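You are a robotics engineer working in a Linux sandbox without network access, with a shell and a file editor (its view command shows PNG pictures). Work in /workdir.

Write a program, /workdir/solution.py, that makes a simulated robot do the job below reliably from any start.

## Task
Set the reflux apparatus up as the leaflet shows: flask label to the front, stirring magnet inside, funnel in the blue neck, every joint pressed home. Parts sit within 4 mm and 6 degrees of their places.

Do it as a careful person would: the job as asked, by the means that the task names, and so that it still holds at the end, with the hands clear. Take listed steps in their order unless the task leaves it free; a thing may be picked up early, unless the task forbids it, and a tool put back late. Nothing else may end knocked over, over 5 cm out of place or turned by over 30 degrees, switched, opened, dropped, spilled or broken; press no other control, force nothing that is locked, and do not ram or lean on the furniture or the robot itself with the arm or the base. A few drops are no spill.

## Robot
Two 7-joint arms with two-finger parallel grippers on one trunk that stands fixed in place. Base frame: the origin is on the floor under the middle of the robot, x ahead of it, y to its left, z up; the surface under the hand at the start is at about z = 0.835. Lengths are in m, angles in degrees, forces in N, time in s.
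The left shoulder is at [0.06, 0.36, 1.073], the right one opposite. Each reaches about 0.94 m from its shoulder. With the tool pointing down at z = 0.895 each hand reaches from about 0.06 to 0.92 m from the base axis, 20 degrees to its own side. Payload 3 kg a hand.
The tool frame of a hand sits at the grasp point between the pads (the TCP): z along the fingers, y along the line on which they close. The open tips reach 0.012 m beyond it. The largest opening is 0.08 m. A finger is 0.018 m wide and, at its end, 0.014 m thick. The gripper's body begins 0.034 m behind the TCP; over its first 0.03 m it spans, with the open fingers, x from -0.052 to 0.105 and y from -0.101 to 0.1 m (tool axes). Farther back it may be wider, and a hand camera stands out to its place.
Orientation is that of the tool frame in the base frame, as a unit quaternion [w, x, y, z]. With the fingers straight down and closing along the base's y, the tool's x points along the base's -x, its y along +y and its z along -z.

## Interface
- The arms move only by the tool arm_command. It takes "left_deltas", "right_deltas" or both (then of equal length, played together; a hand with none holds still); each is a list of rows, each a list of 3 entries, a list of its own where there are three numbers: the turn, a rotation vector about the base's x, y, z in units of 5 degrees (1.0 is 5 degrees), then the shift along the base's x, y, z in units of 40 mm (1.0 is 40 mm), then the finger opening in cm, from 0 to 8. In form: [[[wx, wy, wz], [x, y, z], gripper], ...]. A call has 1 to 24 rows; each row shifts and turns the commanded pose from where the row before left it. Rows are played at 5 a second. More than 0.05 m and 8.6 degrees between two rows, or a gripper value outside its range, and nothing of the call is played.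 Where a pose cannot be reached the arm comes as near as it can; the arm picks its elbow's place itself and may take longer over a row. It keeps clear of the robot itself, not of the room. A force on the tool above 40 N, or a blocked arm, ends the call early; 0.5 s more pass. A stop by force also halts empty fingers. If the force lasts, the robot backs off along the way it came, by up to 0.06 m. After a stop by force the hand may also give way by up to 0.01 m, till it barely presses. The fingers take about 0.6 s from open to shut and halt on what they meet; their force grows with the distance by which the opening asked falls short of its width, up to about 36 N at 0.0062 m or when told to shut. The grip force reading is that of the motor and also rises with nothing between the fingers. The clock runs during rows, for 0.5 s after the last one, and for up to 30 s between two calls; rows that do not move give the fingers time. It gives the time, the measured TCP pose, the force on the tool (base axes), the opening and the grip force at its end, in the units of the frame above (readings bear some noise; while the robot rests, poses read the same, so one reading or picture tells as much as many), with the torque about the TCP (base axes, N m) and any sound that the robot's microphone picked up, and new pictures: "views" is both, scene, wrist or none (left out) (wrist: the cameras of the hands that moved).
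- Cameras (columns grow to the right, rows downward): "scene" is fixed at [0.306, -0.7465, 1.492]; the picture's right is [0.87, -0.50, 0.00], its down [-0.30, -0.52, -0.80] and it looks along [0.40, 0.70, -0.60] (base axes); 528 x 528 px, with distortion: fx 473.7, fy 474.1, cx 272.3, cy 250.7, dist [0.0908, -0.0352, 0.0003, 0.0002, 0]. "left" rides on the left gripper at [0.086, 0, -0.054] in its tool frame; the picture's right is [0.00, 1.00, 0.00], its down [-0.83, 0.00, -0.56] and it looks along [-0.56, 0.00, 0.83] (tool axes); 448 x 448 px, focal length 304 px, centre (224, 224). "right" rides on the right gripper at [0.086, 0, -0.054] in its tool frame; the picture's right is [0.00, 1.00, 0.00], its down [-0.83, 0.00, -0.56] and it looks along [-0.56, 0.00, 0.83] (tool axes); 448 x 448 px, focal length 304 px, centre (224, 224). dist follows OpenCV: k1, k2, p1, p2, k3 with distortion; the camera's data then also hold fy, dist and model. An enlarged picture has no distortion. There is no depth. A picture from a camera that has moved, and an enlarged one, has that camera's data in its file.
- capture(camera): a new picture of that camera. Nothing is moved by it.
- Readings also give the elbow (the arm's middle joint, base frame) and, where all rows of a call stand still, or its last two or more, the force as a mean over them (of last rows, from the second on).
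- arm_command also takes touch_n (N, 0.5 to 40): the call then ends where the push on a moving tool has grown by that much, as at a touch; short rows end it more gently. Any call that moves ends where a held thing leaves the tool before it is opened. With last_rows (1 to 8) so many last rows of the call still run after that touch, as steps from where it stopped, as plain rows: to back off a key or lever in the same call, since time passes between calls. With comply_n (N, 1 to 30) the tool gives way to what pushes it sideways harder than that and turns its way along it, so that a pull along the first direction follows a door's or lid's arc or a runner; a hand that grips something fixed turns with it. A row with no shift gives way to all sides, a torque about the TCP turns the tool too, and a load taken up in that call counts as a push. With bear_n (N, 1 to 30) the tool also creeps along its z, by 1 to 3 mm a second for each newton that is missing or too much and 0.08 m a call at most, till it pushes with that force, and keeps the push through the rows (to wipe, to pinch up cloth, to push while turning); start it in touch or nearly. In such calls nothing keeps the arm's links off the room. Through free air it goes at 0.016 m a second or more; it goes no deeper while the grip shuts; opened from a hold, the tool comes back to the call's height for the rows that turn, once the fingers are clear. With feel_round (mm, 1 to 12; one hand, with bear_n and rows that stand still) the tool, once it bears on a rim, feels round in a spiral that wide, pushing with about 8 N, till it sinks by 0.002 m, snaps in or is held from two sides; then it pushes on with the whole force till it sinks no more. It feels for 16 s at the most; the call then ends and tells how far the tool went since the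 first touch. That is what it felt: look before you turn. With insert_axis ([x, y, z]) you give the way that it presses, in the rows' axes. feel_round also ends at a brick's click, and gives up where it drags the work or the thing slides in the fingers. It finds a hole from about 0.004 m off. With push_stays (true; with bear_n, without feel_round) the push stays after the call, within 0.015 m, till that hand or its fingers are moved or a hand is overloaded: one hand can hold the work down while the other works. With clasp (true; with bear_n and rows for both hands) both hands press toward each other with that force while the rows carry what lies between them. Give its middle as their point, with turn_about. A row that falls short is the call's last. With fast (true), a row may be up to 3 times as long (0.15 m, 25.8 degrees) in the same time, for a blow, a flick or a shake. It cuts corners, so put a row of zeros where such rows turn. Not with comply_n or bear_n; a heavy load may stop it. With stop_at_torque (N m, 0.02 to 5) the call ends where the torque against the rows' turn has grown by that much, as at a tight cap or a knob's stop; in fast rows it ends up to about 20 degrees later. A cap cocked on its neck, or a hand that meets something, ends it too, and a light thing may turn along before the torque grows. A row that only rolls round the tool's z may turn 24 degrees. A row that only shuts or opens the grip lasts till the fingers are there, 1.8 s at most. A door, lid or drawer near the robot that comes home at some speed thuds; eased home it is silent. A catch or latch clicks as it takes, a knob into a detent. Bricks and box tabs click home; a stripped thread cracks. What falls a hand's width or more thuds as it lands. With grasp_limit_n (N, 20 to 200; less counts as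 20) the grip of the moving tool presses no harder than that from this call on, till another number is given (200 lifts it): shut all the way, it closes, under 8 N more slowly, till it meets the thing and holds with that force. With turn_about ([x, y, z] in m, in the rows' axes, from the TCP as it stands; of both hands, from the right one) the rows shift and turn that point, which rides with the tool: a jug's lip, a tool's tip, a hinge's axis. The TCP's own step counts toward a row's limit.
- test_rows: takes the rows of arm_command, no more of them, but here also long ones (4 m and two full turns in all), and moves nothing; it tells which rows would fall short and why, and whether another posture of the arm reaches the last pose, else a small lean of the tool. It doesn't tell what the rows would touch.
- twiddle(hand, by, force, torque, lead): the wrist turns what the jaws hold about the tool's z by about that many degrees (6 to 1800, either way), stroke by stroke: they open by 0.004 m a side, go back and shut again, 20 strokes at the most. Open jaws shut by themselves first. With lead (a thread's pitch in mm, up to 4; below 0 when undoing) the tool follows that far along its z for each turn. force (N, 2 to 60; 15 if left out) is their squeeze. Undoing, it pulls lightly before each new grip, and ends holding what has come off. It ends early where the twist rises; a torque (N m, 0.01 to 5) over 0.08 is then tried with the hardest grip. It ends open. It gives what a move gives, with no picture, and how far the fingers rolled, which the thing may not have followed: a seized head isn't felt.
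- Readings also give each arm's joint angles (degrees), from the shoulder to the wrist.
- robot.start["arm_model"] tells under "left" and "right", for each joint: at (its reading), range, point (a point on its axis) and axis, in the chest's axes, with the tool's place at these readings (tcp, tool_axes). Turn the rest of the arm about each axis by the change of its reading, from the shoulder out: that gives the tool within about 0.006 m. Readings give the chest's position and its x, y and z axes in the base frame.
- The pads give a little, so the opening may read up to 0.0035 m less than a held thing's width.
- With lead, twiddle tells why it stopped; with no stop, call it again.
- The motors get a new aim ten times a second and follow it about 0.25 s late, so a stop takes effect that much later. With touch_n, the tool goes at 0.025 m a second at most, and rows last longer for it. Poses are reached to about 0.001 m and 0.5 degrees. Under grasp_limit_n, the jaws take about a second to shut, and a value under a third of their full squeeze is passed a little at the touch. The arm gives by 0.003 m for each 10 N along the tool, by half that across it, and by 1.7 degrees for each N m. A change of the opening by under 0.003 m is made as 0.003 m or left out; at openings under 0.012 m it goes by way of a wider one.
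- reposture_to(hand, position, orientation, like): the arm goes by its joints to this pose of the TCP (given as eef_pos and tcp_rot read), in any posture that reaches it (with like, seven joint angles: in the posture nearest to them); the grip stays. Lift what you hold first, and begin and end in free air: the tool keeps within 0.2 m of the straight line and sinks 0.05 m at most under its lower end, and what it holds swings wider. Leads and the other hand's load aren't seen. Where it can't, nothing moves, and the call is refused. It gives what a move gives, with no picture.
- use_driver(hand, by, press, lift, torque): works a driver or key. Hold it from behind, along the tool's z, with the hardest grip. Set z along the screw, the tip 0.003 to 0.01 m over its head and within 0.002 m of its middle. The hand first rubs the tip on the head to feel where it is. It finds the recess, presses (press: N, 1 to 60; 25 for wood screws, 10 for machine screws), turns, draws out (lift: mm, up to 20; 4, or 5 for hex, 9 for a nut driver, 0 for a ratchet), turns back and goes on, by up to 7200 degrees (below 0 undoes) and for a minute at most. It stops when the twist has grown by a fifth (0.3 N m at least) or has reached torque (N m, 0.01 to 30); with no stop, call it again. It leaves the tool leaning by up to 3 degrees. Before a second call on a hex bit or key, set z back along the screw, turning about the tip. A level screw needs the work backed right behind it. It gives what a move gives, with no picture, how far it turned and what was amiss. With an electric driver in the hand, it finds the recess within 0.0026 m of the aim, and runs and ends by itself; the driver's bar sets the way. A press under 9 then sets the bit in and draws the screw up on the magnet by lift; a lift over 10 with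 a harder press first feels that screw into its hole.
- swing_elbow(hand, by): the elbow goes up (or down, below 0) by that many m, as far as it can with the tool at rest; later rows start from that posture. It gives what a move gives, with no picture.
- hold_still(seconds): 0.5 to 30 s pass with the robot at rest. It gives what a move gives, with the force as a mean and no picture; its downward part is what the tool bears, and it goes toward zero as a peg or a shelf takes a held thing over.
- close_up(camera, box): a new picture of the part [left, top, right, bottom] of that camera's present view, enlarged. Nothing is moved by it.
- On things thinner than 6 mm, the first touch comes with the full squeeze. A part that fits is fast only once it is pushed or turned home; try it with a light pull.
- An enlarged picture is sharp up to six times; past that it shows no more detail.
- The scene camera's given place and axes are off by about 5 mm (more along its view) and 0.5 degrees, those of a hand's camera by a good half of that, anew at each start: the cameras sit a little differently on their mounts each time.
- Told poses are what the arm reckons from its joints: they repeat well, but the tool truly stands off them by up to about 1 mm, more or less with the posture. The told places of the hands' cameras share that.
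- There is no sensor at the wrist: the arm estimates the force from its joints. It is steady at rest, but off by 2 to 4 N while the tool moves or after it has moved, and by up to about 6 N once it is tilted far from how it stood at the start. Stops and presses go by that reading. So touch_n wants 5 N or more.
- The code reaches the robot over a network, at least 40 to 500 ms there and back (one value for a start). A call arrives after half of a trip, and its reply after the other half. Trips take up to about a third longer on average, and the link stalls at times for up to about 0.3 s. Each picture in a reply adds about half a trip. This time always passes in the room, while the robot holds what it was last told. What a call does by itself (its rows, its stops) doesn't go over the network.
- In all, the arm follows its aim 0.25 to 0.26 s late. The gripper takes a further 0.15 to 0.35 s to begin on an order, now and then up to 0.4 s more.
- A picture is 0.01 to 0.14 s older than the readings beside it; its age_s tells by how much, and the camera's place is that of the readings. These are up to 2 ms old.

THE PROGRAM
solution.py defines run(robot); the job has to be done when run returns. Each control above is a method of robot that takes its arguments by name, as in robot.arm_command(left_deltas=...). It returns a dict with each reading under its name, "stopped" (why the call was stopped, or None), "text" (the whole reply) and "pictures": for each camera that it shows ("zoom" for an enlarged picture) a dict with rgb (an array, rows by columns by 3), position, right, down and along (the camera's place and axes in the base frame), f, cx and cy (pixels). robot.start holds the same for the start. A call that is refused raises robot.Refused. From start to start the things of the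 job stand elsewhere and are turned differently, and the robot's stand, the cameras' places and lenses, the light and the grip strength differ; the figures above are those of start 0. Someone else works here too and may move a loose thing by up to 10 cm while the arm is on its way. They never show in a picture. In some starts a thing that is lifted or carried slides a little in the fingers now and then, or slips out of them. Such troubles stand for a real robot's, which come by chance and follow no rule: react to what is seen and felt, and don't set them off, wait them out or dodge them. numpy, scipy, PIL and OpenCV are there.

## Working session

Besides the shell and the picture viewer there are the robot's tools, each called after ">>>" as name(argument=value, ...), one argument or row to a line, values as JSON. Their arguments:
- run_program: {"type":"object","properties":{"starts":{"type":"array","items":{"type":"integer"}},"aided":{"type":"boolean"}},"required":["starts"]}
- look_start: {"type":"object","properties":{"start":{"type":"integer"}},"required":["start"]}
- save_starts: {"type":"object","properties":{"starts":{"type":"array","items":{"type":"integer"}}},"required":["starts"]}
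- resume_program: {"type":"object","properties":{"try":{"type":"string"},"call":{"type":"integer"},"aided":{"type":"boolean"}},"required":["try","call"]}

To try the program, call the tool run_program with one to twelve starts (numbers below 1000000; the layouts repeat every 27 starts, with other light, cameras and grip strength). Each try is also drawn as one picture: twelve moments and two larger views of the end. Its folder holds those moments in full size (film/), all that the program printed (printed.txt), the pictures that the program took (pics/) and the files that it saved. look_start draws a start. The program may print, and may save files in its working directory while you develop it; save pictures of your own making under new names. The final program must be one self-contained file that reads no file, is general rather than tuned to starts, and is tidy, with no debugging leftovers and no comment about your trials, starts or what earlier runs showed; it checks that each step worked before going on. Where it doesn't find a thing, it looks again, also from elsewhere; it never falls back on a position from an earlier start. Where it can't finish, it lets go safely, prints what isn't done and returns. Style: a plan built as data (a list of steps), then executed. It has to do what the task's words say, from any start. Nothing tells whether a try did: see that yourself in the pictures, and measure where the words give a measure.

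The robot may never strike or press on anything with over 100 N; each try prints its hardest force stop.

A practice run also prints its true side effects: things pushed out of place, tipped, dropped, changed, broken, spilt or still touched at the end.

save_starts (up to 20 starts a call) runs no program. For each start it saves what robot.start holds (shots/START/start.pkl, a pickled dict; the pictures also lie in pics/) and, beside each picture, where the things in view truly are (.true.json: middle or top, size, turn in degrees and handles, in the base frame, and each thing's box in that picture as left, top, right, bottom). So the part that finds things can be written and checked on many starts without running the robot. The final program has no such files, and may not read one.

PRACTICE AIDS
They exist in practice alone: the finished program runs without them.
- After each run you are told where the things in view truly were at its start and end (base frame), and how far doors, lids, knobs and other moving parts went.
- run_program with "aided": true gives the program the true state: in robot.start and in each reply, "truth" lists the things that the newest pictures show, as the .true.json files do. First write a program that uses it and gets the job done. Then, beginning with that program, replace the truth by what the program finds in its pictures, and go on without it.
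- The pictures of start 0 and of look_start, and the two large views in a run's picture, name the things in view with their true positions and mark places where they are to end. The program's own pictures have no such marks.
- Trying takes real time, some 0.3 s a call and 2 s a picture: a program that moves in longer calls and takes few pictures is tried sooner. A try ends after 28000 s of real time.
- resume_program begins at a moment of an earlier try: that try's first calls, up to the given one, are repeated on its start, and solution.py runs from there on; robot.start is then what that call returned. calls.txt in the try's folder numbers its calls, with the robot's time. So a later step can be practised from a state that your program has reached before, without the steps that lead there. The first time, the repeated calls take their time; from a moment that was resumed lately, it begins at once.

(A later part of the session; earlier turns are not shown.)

```bash
cd /workdir && ls -la . src tools && wc -l src/*.py tools/*.py
```

```text
.:
total 44
drwxr-xr-x  8 agent agent 4096 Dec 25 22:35 .
drwxr-xr-x 22 root  root  4096 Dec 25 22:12 ..
drwxr-xr-x  2 agent agent 4096 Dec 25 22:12 pics
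drwxr-xr-x 25 agent agent 4096 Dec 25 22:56 runs
drwxr-xr-x 22 agent agent 4096 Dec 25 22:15 shots
-rw-r--r--  1 agent agent 4578 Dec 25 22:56 solution.py
drwxr-xr-x  2 agent agent 4096 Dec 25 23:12 src
drwxr-xr-x  3 agent agent 4096 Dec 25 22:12 start0
drwxr-xr-x  2 agent agent 4096 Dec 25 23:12 tools

src:
total 80
drwxr-xr-x 2 agent agent  4096 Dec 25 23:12 .
drwxr-xr-x 8 agent agent  4096 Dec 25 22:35 ..
-rw-r--r-- 1 agent agent 12809 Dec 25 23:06 a_geom.py
-rw-r--r-- 1 agent agent  8912 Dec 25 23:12 b_parts.py
-rw-r--r-- 1 agent agent 10844 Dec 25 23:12 c_fit.py
-rw-r--r-- 1 agent agent 17164 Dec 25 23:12 d_find.py
-rw-r--r-- 1 agent agent  6285 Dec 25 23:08 e_arm.py
-rw-r--r-- 1 agent agent  1902 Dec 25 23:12 f_world.py

tools:
total 40
drwxr-xr-x 2 agent agent 4096 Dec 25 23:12 .
drwxr-xr-x 8 agent agent 4096 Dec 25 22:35 ..
-rw-r--r-- 1 agent agent 1856 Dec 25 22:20 base.py
-rw-r--r-- 1 agent agent 3090 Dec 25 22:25 cal.py
-rw-r--r-- 1 agent agent 3832 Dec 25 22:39 cal12.pkl
-rw-r--r-- 1 agent agent 1675 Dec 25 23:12 det.py
-rw-r--r-- 1 agent agent 3892 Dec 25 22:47 dev.py
-rw-r--r-- 1 agent agent  667 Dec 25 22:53 exp.py
-rw-r--r-- 1 agent agent  521 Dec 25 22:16 mont.py
-rw-r--r-- 1 agent agent  459 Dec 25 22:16 tab.py
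  287 src/a_geom.py
  172 src/b_parts.py
  195 src/c_fit.py
  311 src/d_find.py
  102 src/e_arm.py
   43 src/f_world.py
   39 tools/base.py
   51 tools/cal.py
   28 tools/det.py
   75 tools/dev.py
   12 tools/exp.py
   12 tools/mont.py
    9 tools/tab.py
 1336 total
```

```bash
cd /workdir && cat src/a_geom.py src/b_parts.py
```

```text
import functools
import itertools

import cv2
import numpy as np
from scipy import ndimage
from scipy.optimize import least_squares
from scipy.spatial import cKDTree
from scipy.spatial.transform import Rotation

# ---------------------------------------------------------------- frames

MM = 0.001
TABLE = 0.835
EX, EY, EZ = np.eye(3)
DOWN = np.diag([-1.0, 1.0, -1.0])
HANDS = ("left", "right")
OTHER = {"left": "right", "right": "left"}
SIDE = {"left": 1.0, "right": -1.0}


def unit(v):
    v = np.asarray(v, float)
    return v / np.maximum(np.linalg.norm(v, axis=-1, keepdims=True), 1e-12)


def dot(a, b):
    return (a * b).sum(-1)


def turn(axis, degrees):
    """The rotation matrix, or a stack of them for an array of angles."""
    cross = np.cross(np.eye(3), unit(axis))
    angle = np.radians(np.asarray(degrees, float))[..., None, None]
    return np.eye(3) + np.sin(angle) * cross + (1 - np.cos(angle)) * (cross @ cross)


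def rotvec(R):
    return Rotation.from_matrix(R).as_rotvec()


def frame(R=np.eye(3), p=np.zeros(3)):
    """A 4 x 4 frame, or a stack of them."""
    R, p = np.asarray(R, float), np.asarray(p, float)
    T = np.zeros(np.broadcast_shapes(R.shape[:-2], p.shape[:-1]) + (4, 4))
    T[..., :3, :3], T[..., :3, 3], T[..., 3, 3] = R, p, 1.0
    return T


def inverse(T):
    R = np.swapaxes(T[..., :3, :3], -1, -2)
    return frame(R, -(R @ T[..., :3, 3:])[..., 0])


def apply(T, points):
    """Points of a frame in its parent's axes; for a stack of frames, one set for each."""
    points = np.asarray(points, float)
    moved = points @ np.swapaxes(T[..., :3, :3], -1, -2)
    return moved + (T[..., :3, 3] if points.ndim == 1 else T[..., None, :3, 3])


def shifted(T, offset):
    return frame(T[..., :3, :3], T[..., :3, 3] + offset)


def backed(T, distance):
    """A tool frame drawn back along its fingers."""
    return shifted(T, -distance * T[..., :3, 2])


def turned_about(T, R, point):
    return frame(R, point - R @ point) @ T


def axes_from(z, x_hint=EX):
    """A rotation with this z axis, its x axis as near to the hint as can be."""
    z = unit(z)
    x = x_hint - z * (z @ x_hint)
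    if np.linalg.norm(x) < 1e-6:
        x = np.cross(z, EY if abs(z[1]) < 0.9 else EZ)
    x = unit(x)
    return np.stack([x, np.cross(z, x), z], 1)


def angle_between(a, b):
    return float(np.degrees(np.arccos(np.clip(unit(a) @ unit(b), -1, 1))))


def angle_about(axis, a, b):
    """The turn (degrees) about a unit axis that takes the direction a toward b."""
    return np.degrees(np.arctan2(dot(np.cross(a, b), axis), dot(a, b) - dot(a, axis) * dot(b, axis)))


def heading(v):
    return float(np.degrees(np.arctan2(v[1], v[0])))


def wrap(degrees, period=360.0):
    return (degrees + period / 2) % period - period / 2


def separation(A, B):
    """Distance (m) and angle (degrees) between two frames."""
    return (float(np.linalg.norm(A[:3, 3] - B[:3, 3])),
            float(np.degrees(np.linalg.norm(rotvec(A[:3, :3].T @ B[:3, :3])))))


def blend(A, B, share):
    """The frame that lies this share of the straight way from A to B."""
    R = Rotation.from_rotvec(share * rotvec(B[:3, :3] @ A[:3, :3].T)).as_matrix()
    return frame(R @ A[:3, :3], A[:3, 3] + share * (B[:3, 3] - A[:3, 3]))


# ---------------------------------------------------------------- shapes

NOTHING, WHITE, GLASS, BLUE, GREEN, RED, YELLOW, ORANGE, STEEL, GREY, BLACK, NAVY = range(12)
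COLOURS = np.array([[45, 45, 45], [215, 215, 210], [120, 125, 125], [25, 70, 170], [30, 150, 60],
                    [190, 30, 25], [220, 190, 40], [175, 115, 70], [165, 160, 158], [150, 155, 160],
                    [25, 25, 25], [25, 45, 75]], float)


class Shape:
    """A rigid thing made of cone frustums and boxes, with lines marked on it. Sizes are given in mm."""

    def __init__(self):
        self.cones = np.zeros((0, 10))
        self.boxes = []
        self.marks = np.zeros((0, 14))
        self.hollow = None
        self._skin = {}

    def lathe(self, profile, base=(0, 0, 0), axis=EZ):
        """Add a turned body; the profile is a list of (z0, z1, r0, r1, material)."""
        axis = unit(axis)
        for z0, z1, r0, r1, material in profile:
            start = (np.asarray(base, float) + axis * z0) * MM
            self.cones = np.vstack([self.cones, [*start, *axis, (z1 - z0) * MM, r0 * MM, r1 * MM, material]])
        return self

    def box(self, low, high, material, R=np.eye(3), base=(0, 0, 0)):
        low, high = np.asarray(low, float), np.asarray(high, float)
        self.boxes.append((frame(R, (R @ (low + high) / 2 + base) * MM), abs(high - low) / 2 * MM, material))
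        return self

    def bore(self, profile, base=(0, 0, 0)):
        """Hollow out a turned body. It counts for distances, not for what is seen."""
        self.hollow = (self.hollow or Shape()).lathe([(*row, NOTHING) for row in profile], base)
        return self

    def mark(self, start, end, face, inward, inside, outside):
        """Add a border between two materials on a face; inward points to the first material."""
        self.marks = np.vstack([self.marks, [*np.multiply(start, MM), *np.multiply(end, MM),
                                             *unit(face), *unit(inward), inside, outside]])
        return self

    def ring(self, centre, radius, inside, outside, face=EZ):
        R = axes_from(face)
        a = np.linspace(0, 2 * np.pi, 49)
        spokes = np.outer(np.cos(a), R[:, 0]) + np.outer(np.sin(a), R[:, 1])
        rim = np.asarray(centre, float) + spokes * radius * 1.0014
        for k in range(48):
            self.mark(rim[k], rim[k + 1], face, -spokes[k] - spokes[k + 1], inside, outside)
        return self

    def border(self, corners, inside, outside, face=EZ):
        for start, end in zip(corners, np.roll(corners, -1, 0)):
            self.mark(start, end, face, np.mean(corners, 0) - (start + end) / 2, inside, outside)
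        return self

    def cast(self, origin, rays, shrink=0.0):
        """Distance to the first surface along each unit ray, and its material."""
        hits, materials = [np.full((len(rays), 1), 9.0)], [[NOTHING]]
        with np.errstate(all="ignore"):
            if len(self.cones):
                axis, length = self.cones[:, 3:6], self.cones[:, 6]
                slope = (self.cones[:, 8] - self.cones[:, 7]) / length
                o = origin - self.cones[:, :3]
                oz, dz = (o * axis).sum(1), rays @ axis.T
                radius = self.cones[:, 7] - shrink * np.hypot(1, slope) + slope * oz
                a = 1 - dz * dz * (1 + slope * slope)
                b = rays @ o.T - dz * (oz + slope * radius)
                c = (o * o).sum(1) - oz * oz - radius * radius
                t = (-b - np.sqrt(b * b - a * c)) / a
                z = oz + t * dz
                t = np.where((z >= shrink) & (z <= length - shrink) & (t > 0), t, 9.0)
                cap = (np.where(dz > 0, shrink, length - shrink) - oz) / dz
                hits.append(np.minimum(t, np.where(((a * cap + 2 * b) * cap + c <= 0) & (cap > 0), cap, 9.0)))
                materials.append(self.cones[:, 9])
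            for T, half, material in self.boxes:
                o, d = (origin - T[:3, 3]) @ T[:3, :3], rays @ T[:3, :3]
                middle, reach = -o / d, (half - shrink) / abs(d)
                near, far = (middle - reach).max(1), (middle + reach).min(1)
                hits.append(np.where((near <= far) & (near > 0), near, 9.0)[:, None])
                materials.append([material])
        hits = np.hstack(hits)
        return hits.min(1), np.concatenate(materials).astype(int)[hits.argmin(1)]

    def distance(self, points):
        """Signed distance of points from the shape."""
        best, line = np.full(len(points), 9.0), None
        for cone in self.cones:
            axis, (length, r0, r1) = cone[3:6], cone[6:9]
            if line is None or axis @ line[3:6] < 0.999 or np.linalg.norm(np.cross(cone[:3] - line[:3], axis)) > 1e-6:
                line, d = cone, points - cone[:3]
                height = d @ axis
                radial = np.sqrt(np.maximum(np.einsum("ij,ij->i", d, d) - height * height, 0))
            z = height - (cone[:3] - line[:3]) @ axis
            across = radial - r0 - (r1 - r0) / length * np.clip(z, 0, length)
            along = abs(z - length / 2) - length / 2
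            outside = np.sqrt(np.maximum(across, 0) ** 2 + np.maximum(along, 0) ** 2)
            best = np.minimum(best, np.where(outside > 0, outside, across))
        for T, half, _ in self.boxes:
            q = abs((points - T[:3, 3]) @ T[:3, :3]) - half
            best = np.minimum(best, np.linalg.norm(np.maximum(q, 0), axis=1) + np.minimum(q.max(1), 0))
        return np.maximum(best, -self.hollow.distance(points)) if self.hollow else best

    def bounds(self):
        """The low and the high corner of a box round the shape."""
        corners = [apply(T, half * sign) for T, half, _ in self.boxes for sign in itertools.product((1, -1), repeat=3)]
        for cone, sign in itertools.product(self.cones, (1, -1)):
            spread = sign * np.sqrt(np.maximum(1 - cone[3:6] ** 2, 0))
            corners += [cone[:3] + cone[7] * spread, cone[:3] + cone[6] * cone[3:6] + cone[8] * spread]
        return np.min(corners, 0), np.max(corners, 0)

    @property
    def middle(self):
        return (self.bounds[0] + self.bounds[1]) / 2

    @property
    def extent(self):
        return float(np.linalg.norm(self.bounds[1] - self.bounds[0]) / 2)

    def skin(self, step=0.003):
        """Points that cover the surface."""
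        if step not in self._skin:
            points = []
            for cone in self.cones:
                R, (length, r0, r1) = axes_from(cone[3:6]), cone[6:9]
                rows = [(s * length, r0 + s * (r1 - r0))
                        for s in np.linspace(0, 1, 2 + int(np.hypot(length, r1 - r0) / step))]
                rows += [(z, r) for z, rim in ((0, r0), (length, r1)) for r in np.arange(0, rim, step)]
                for z, r in rows:
                    a = np.linspace(0, 2 * np.pi, 4 * (1 + int(1.6 * r / step)), endpoint=False)
                    points.append(np.c_[r * np.cos(a), r * np.sin(a), np.full(len(a), z)] @ R.T + cone[:3])
            for T, half, _ in self.boxes:
                ticks = [np.linspace(-h, h, 2 + int(2 * h / step)) for h in half]
                for k in range(3):
                    face = ticks[:k] + [ticks[k][[0, -1]]] + ticks[k + 1:]
                    points.append(apply(T, np.stack(np.meshgrid(*face), -1).reshape(-1, 3)))
            points = np.vstack(points)
            self._skin[step] = points[self.distance(points) > -0.5 * MM]
        return self._skin[step]

    def outline(self, eye, step):
        """Points and tangents of all the lines that may show as edges from this eye."""
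        lines, points, tangents = [], [], []
        for cone in self.cones:
            base, axis, (length, r0, r1) = cone[:3], cone[3:6], cone[6:9]
            R = axes_from(axis, eye - base)
            e = (eye - base) @ R
            cos = (r0 + (r1 - r0) / length * e[2]) / max(e[0], 1e-9)
            if abs(cos) < 1:
                for sign in (1, -1):
                    spoke = R @ [cos, sign * np.sqrt(1 - cos * cos), 0]
                    lines.append((base + r0 * spoke, base + r1 * spoke + length * axis))
            for z, r in ((0, r0), (length, r1)):
                a = np.linspace(0, 2 * np.pi, max(6, int(2 * np.pi * r / step)), endpoint=False)
                points.append(base + z * axis + r * (np.outer(np.cos(a), R[:, 0]) + np.outer(np.sin(a), R[:, 1])))
                tangents.append(np.outer(-np.sin(a), R[:, 0]) + np.outer(np.cos(a), R[:, 1]))
        for T, half, _ in self.boxes:
            for k, a, b in itertools.product(range(3), (1, -1), (1, -1)):
                lines.append(apply(T, [half * np.insert([a, b], k, end) for end in (1, -1)]))
        for start, end in lines:
            n = max(1, int(round(np.linalg.norm(end - start) / step)))
            points.append(start + np.outer((np.arange(n) + 0.5) / n, end - start))
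            tangents.append(np.tile(unit(end - start), (n, 1)))
        return np.vstack(points + [np.zeros((0, 3))]), np.vstack(tangents + [np.zeros((0, 3))])

    def marked(self, eye, step):
        """Points on the marks that face this eye, each with the row of its mark."""
        marks = self.marks[(unit(eye - self.marks[:, :3]) * self.marks[:, 6:9]).sum(1) > 0.2]
        run = np.r_[0, np.cumsum(np.linalg.norm(marks[:, 3:6] - marks[:, :3], axis=1))]
        at = np.arange(step / 2, run[-1], step)
        k = np.searchsorted(run, at) - 1
        marks = marks[k]
        return marks[:, :3] + unit(marks[:, 3:6] - marks[:, :3]) * (at - run[k])[:, None], marks


# ---------------------------------------------------------------- the parts, the room and the hands

class Part:
    """A part of the apparatus. Its z axis points up and its x axis to the front when it is in place.

    host, seat: the part that takes it and its origin there; dip: how far it goes in;
    period: the turn after which it looks the same (0 for round); lying: the tilt of its axis on the counter;
    grips: (point, radius) of the round places to take it by; anchors: (material, point) to search from.
    """

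    def __init__(self, shape, host=None, seat=(0, 0, 0), dip=21, period=0, lying=90, grips=(), anchors=()):
        self.shape, self.host, self.period, self.lying = shape, host, period, lying
        self.seat, self.dip = frame(p=np.multiply(seat, MM)), dip * MM
        self.grips = [(np.multiply(point, MM), radius * MM) for point, radius in grips]
        self.anchors = [(material, np.multiply(point, MM)) for material, point in anchors]


def on_axis(radius, *heights):
    return [((0, 0, z), radius) for z in heights]


def small_cone(material):
    return 0, 21, 5.8, 7.0, material


def with_socket(shape, top, base=(0, 0)):
    return shape.ring((*base, top), 7.3, GLASS, WHITE)


def block_shape():
    shape = Shape().lathe([(0, 34.5, 68, 68, NOTHING), (34.5, 35.5, 68, 68, WHITE)]).ring((0, 0, 35.5), 50.2, GREY, WHITE)
    shape.lathe([(0, 36, 11.2, 11.2, NOTHING), (36, 37, 11.2, 11.2, WHITE)], (57.9, 52.2, 0))
    for angle in (45, 135, 225, 315):
        shape.box((52, -6.5, 35), (54, 6.5, 58), NOTHING, turn(EZ, angle))
    return shape.bore([(7, 18, 29, 41.4), (18, 28, 41.4, 47.5), (28, 36, 47.5, 50.3), (36, 80, 50.3, 50.3)])


def flask_shape():
    arc = np.radians(np.linspace(-56.8, 73, 12))
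    z, r = 43.5 + 52 * np.sin(arc), 52 * np.cos(arc)
    shape = Shape().lathe([(z[k], z[k + 1], r[k], r[k + 1], GLASS) for k in range(11)])
    shape.lathe([(93, 106, 15, 15, GLASS), (106, 135.5, 15, 15, WHITE)]).ring((0, 0, 135.5), 13.0, GLASS, WHITE)
    for y, band in ((-38, BLUE), (38, RED)):
        shape.lathe([(70, 98.5, 9.9, 9.9, GLASS), (98.5, 105.7, 9.9, 9.9, WHITE), (105.7, 119.7, 10.1, 10.1, band),
                     (119.7, 122.7, 9.9, 9.9, WHITE)], (0, y, 0))
        with_socket(shape, 122.7, (0, y))
    return shape


def funnel_shape():
    shape = Shape().lathe([small_cone(WHITE), (21, 24, 9.3, 9.3, GLASS), (24, 28, 9.3, 5, GLASS), (28, 49, 5, 5, GLASS),
                           (49, 62, 5, 15, GLASS), (62, 107, 15, 15, GLASS), (107, 115, 15, 10, GLASS),
                           (115, 139, 10, 10, WHITE)])
    shape.lathe([(-12, 12, 4.5, 4.5, WHITE)], (0, 0, 38.5), EX)
    return with_socket(shape.box((12, -10, 36.2), (20, 10, 40.8), BLUE), 139)


def condenser_shape():
    shape = Shape().lathe([(0, 26.5, 10.4, 11.75, WHITE), (26.5, 29, 14.3, 14.3, GLASS), (29, 34, 14.3, 8.7, GLASS),
                           (34, 40, 8.7, 8.7, GLASS), (40, 48, 8.7, 14.9, GLASS), (48, 135, 14.9, 14.9, GLASS),
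                           (135, 143, 14.9, 10, GLASS), (143, 167, 10, 10, WHITE)])
    for z in (60, 123):
        shape.lathe([(14, 33, 3.7, 3.7, WHITE)], (0, 0, z), -EX)
    return with_socket(shape, 167)


def stopper_shape():
    shape = Shape().lathe([small_cone(BLUE)])
    for angle in (22.5, 67.5, 112.5, 157.5):
        shape.box((-11.1, -4.6, 21), (11.1, 4.6, 35), BLUE, turn(EZ, angle))
    return shape


def thermometer_shape():
    shape = Shape().lathe([(0, 171.5, 3.2, 3.2, YELLOW), (171.5, 173, 3.2, 1.5, GLASS)])
    for angle in (30, 90, 150):
        shape.box((-6, -3.46, 128), (6, 3.46, 139.5), YELLOW, turn(EZ, angle))
    return shape


def sleeve_shape():
    shape = Shape().lathe([(0, 18.4, 10.2, 10.2, RED)])
    return shape.ring((0, 0, 18.4), 3.3, BLACK, RED).ring((0, 0, 0), 6.9, BLACK, RED, -EZ)


PARTS = {
    "block": Part(block_shape(), period=360),
    "flask": Part(flask_shape(), "block", (0, 0, 8), 36, 360, 92,
                  on_axis(15, 124) + [((0, y, 112), 10) for y in (-38, 38)],
                  [(RED, (0, 38, 113)), (BLUE, (0, -38, 113))]),
    "condenser": Part(condenser_shape(), "flask", (0, 0, 109), 26.5, 360, 90,
                      on_axis(14.9, 77, 92, 107) + on_axis(10, 157), [(WHITE, (0, 0, 13)), (WHITE, (0, 0, 155))]),
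    "funnel": Part(funnel_shape(), "flask", (0, -38, 101.3), 21, 360, 90,
                   on_axis(15, 75, 95) + on_axis(10, 129), [(WHITE, (0, 0, 11)), (WHITE, (0, 0, 127))]),
    "drying tube": Part(with_socket(Shape().lathe([
        (0, 20.5, 5.8, 7, WHITE), (20.5, 23.5, 9.5, 9.5, GLASS), (23.5, 27, 9.5, 5, GLASS), (27, 33.5, 5, 12, GLASS),
        (33.5, 61, 11.8, 11.8, ORANGE), (61, 67, 12, 10, GLASS), (67, 91, 10.1, 10.1, WHITE)]), 91),
        "condenser", (0, 0, 146), grips=on_axis(12, 48) + on_axis(10, 81), anchors=[(ORANGE, (0, 0, 47))]),
    "thermometer": Part(thermometer_shape(), "sleeve", (0, 0, -109.6), 128, 60, 92,
                        on_axis(3.2, 153, 161), [(YELLOW, (0, 0, 134))]),
    "bung": Part(Shape().lathe([small_cone(GREEN), (21, 34, 10.5, 10.5, GREEN), (34, 35, 10.5, 9.5, GREEN),
                                (35, 43, 3, 3, WHITE)]),
                 "drying tube", (0, 0, 70), lying=77, grips=on_axis(10.5, 28, 31.5, 35), anchors=[(GREEN, (0, 0, 26))]),
    "stopper": Part(stopper_shape(), "funnel", (0, 0, 118), period=45,
                    grips=on_axis(11.1, 28, 31.5, 35), anchors=[(BLUE, (0, 0, 26))]),
    "sleeve": Part(sleeve_shape(), "adaptor", (0, 0, 39), 8, grips=on_axis(10.2, 10, 13.5), anchors=[(RED, (0, 0, 9))]),
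    "adaptor": Part(Shape().lathe([small_cone(WHITE), (21, 39, 10.3, 10.3, WHITE), (39, 47, 6.6, 6.6, WHITE)])
                    .ring((0, 0, 47), 3.6, GLASS, WHITE),
                    "flask", (0, 38, 101.3), grips=on_axis(10.3, 31.5, 35), anchors=[(WHITE, (0, 0, 28))]),
    "dial": Part(Shape().lathe([(0, 3, 0.5, 2, STEEL), (3, 80, 2, 2, STEEL), (80, 83, 3, 16, STEEL),
                                (83, 94, 16, 16, STEEL)]).ring((0, 0, 94), 14.5, WHITE, STEEL),
                 "block", (57.9, 52.2, 7), 30, lying=92, grips=on_axis(16, 88.5, 91), anchors=[(STEEL, (0, 0, 88))]),
    "magnet": Part(Shape().lathe([(-9.4, -7.2, 3, 5.2, WHITE), (-7.2, 7.2, 5.2, 5.2, WHITE), (7.2, 9.4, 5.2, 3, WHITE)]),
                   "flask", grips=on_axis(5, 0), anchors=[(WHITE, (0, 0, 0))]),
}

# The room's frame has its origin on the counter under the middle of the long rack.
RACKS = (((0, 0), (22, 130), 28), ((110, 0), (30, 120), 33), ((110, 590), (70, 22), 50))
RACK_HOLES = ([(0, y, 7.2, 28) for y in (-100, -50, 0, 50, 100)]
              + [(110, -80, 7.2, 33), (110, 0, 12, 33), (110, 80, 7.2, 33), (151, 591, 3.6, 50), (70, 591, 2.4, 50)])
COUNTER_FRONT, COUNTER_END = -87 * MM, -206 * MM


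def racks_shape():
    shape = Shape()
    for (x, y), (a, b), height in RACKS:
        shape.box((x - a, y - b, 0), (x + a, y + b, height), NOTHING)
        shape.border(np.array([(x - a, y - b, height), (x + a, y - b, height), (x + a, y + b, height),
                               (x - a, y + b, height)], float), GREY, NOTHING)
    for x, y, radius, height in RACK_HOLES:
        shape.bore([(3, height + 20, radius, radius)], (x, y, 0))
    return shape


def leaflet_shape():
    lean = turn(EY, 35)
    shape = Shape().box((0, -210, 0), (4, 210, 322), NOTHING, lean, (-95, 0, 3))
    corners = np.array([(0, -210, 0), (0, 210, 0), (0, 210, 322), (0, -210, 322)]) @ lean.T + (-95, 0, 3)
    return shape.border(corners, WHITE, NOTHING, -lean[:, 0])


FURNITURE = {
    "counter": Shape().box((COUNTER_FRONT / MM, COUNTER_END / MM, -835), (600, 1500, 0), NOTHING),
    "racks": racks_shape(),
    "balance": Shape().box((50, 745, 0), (360, 1045, 170), NOTHING),
    "shelf": Shape().box((235, -260, 470), (600, 1500, 560), NOTHING).box((560, -600, 0), (700, 1500, 900), NOTHING),
}
LEAFLET = leaflet_shape()

MOUNT = frame(axes_from([-0.5626, 0, 0.8267], EY), [0.086, 0, -0.054])
PAD = 3 * MM
PALM = [((-21, -101, -50), (21, 101, -34)), ((-26, -101, -70), (26, 101, -50)), ((-32, -101, -104), (32, 101, -70)),
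        ((-52, -18, -84), (-20, 18, -47)), ((28, -8, -108), (72, 8, -76)), ((-26, -92, -155), (26, 92, -112))]
CAMERA_BOX = ((73, -14, -86), (113, 14, -49))
FINGER = [((-9, 0, -6), (9, 14.5, 12)), ((-10, 0, -15), (10, 19, -6)), ((-10.5, 0, -24), (10.5, 23, -15)),
          ((-10.5, 0, -34), (10.5, 26.5, -24))]


@functools.cache
def hand_shape(opening_mm, body=True):
    """The gripper in its tool frame, or its fingers alone."""
    shape = Shape()
    for (low, high), side in itertools.product(FINGER, (1, -1)):
        shape.box(np.add(low, (0, opening_mm / 2, 0)) * (1, side, 1),
                  np.add(high, (0, opening_mm / 2, 0)) * (1, side, 1), NOTHING)
    if body:
        for low, high in [*PALM, CAMERA_BOX]:
            shape.box(low, high, NOTHING)
        shape.lathe([(-240, -104, 46, 46, NOTHING)])
    return shape
```

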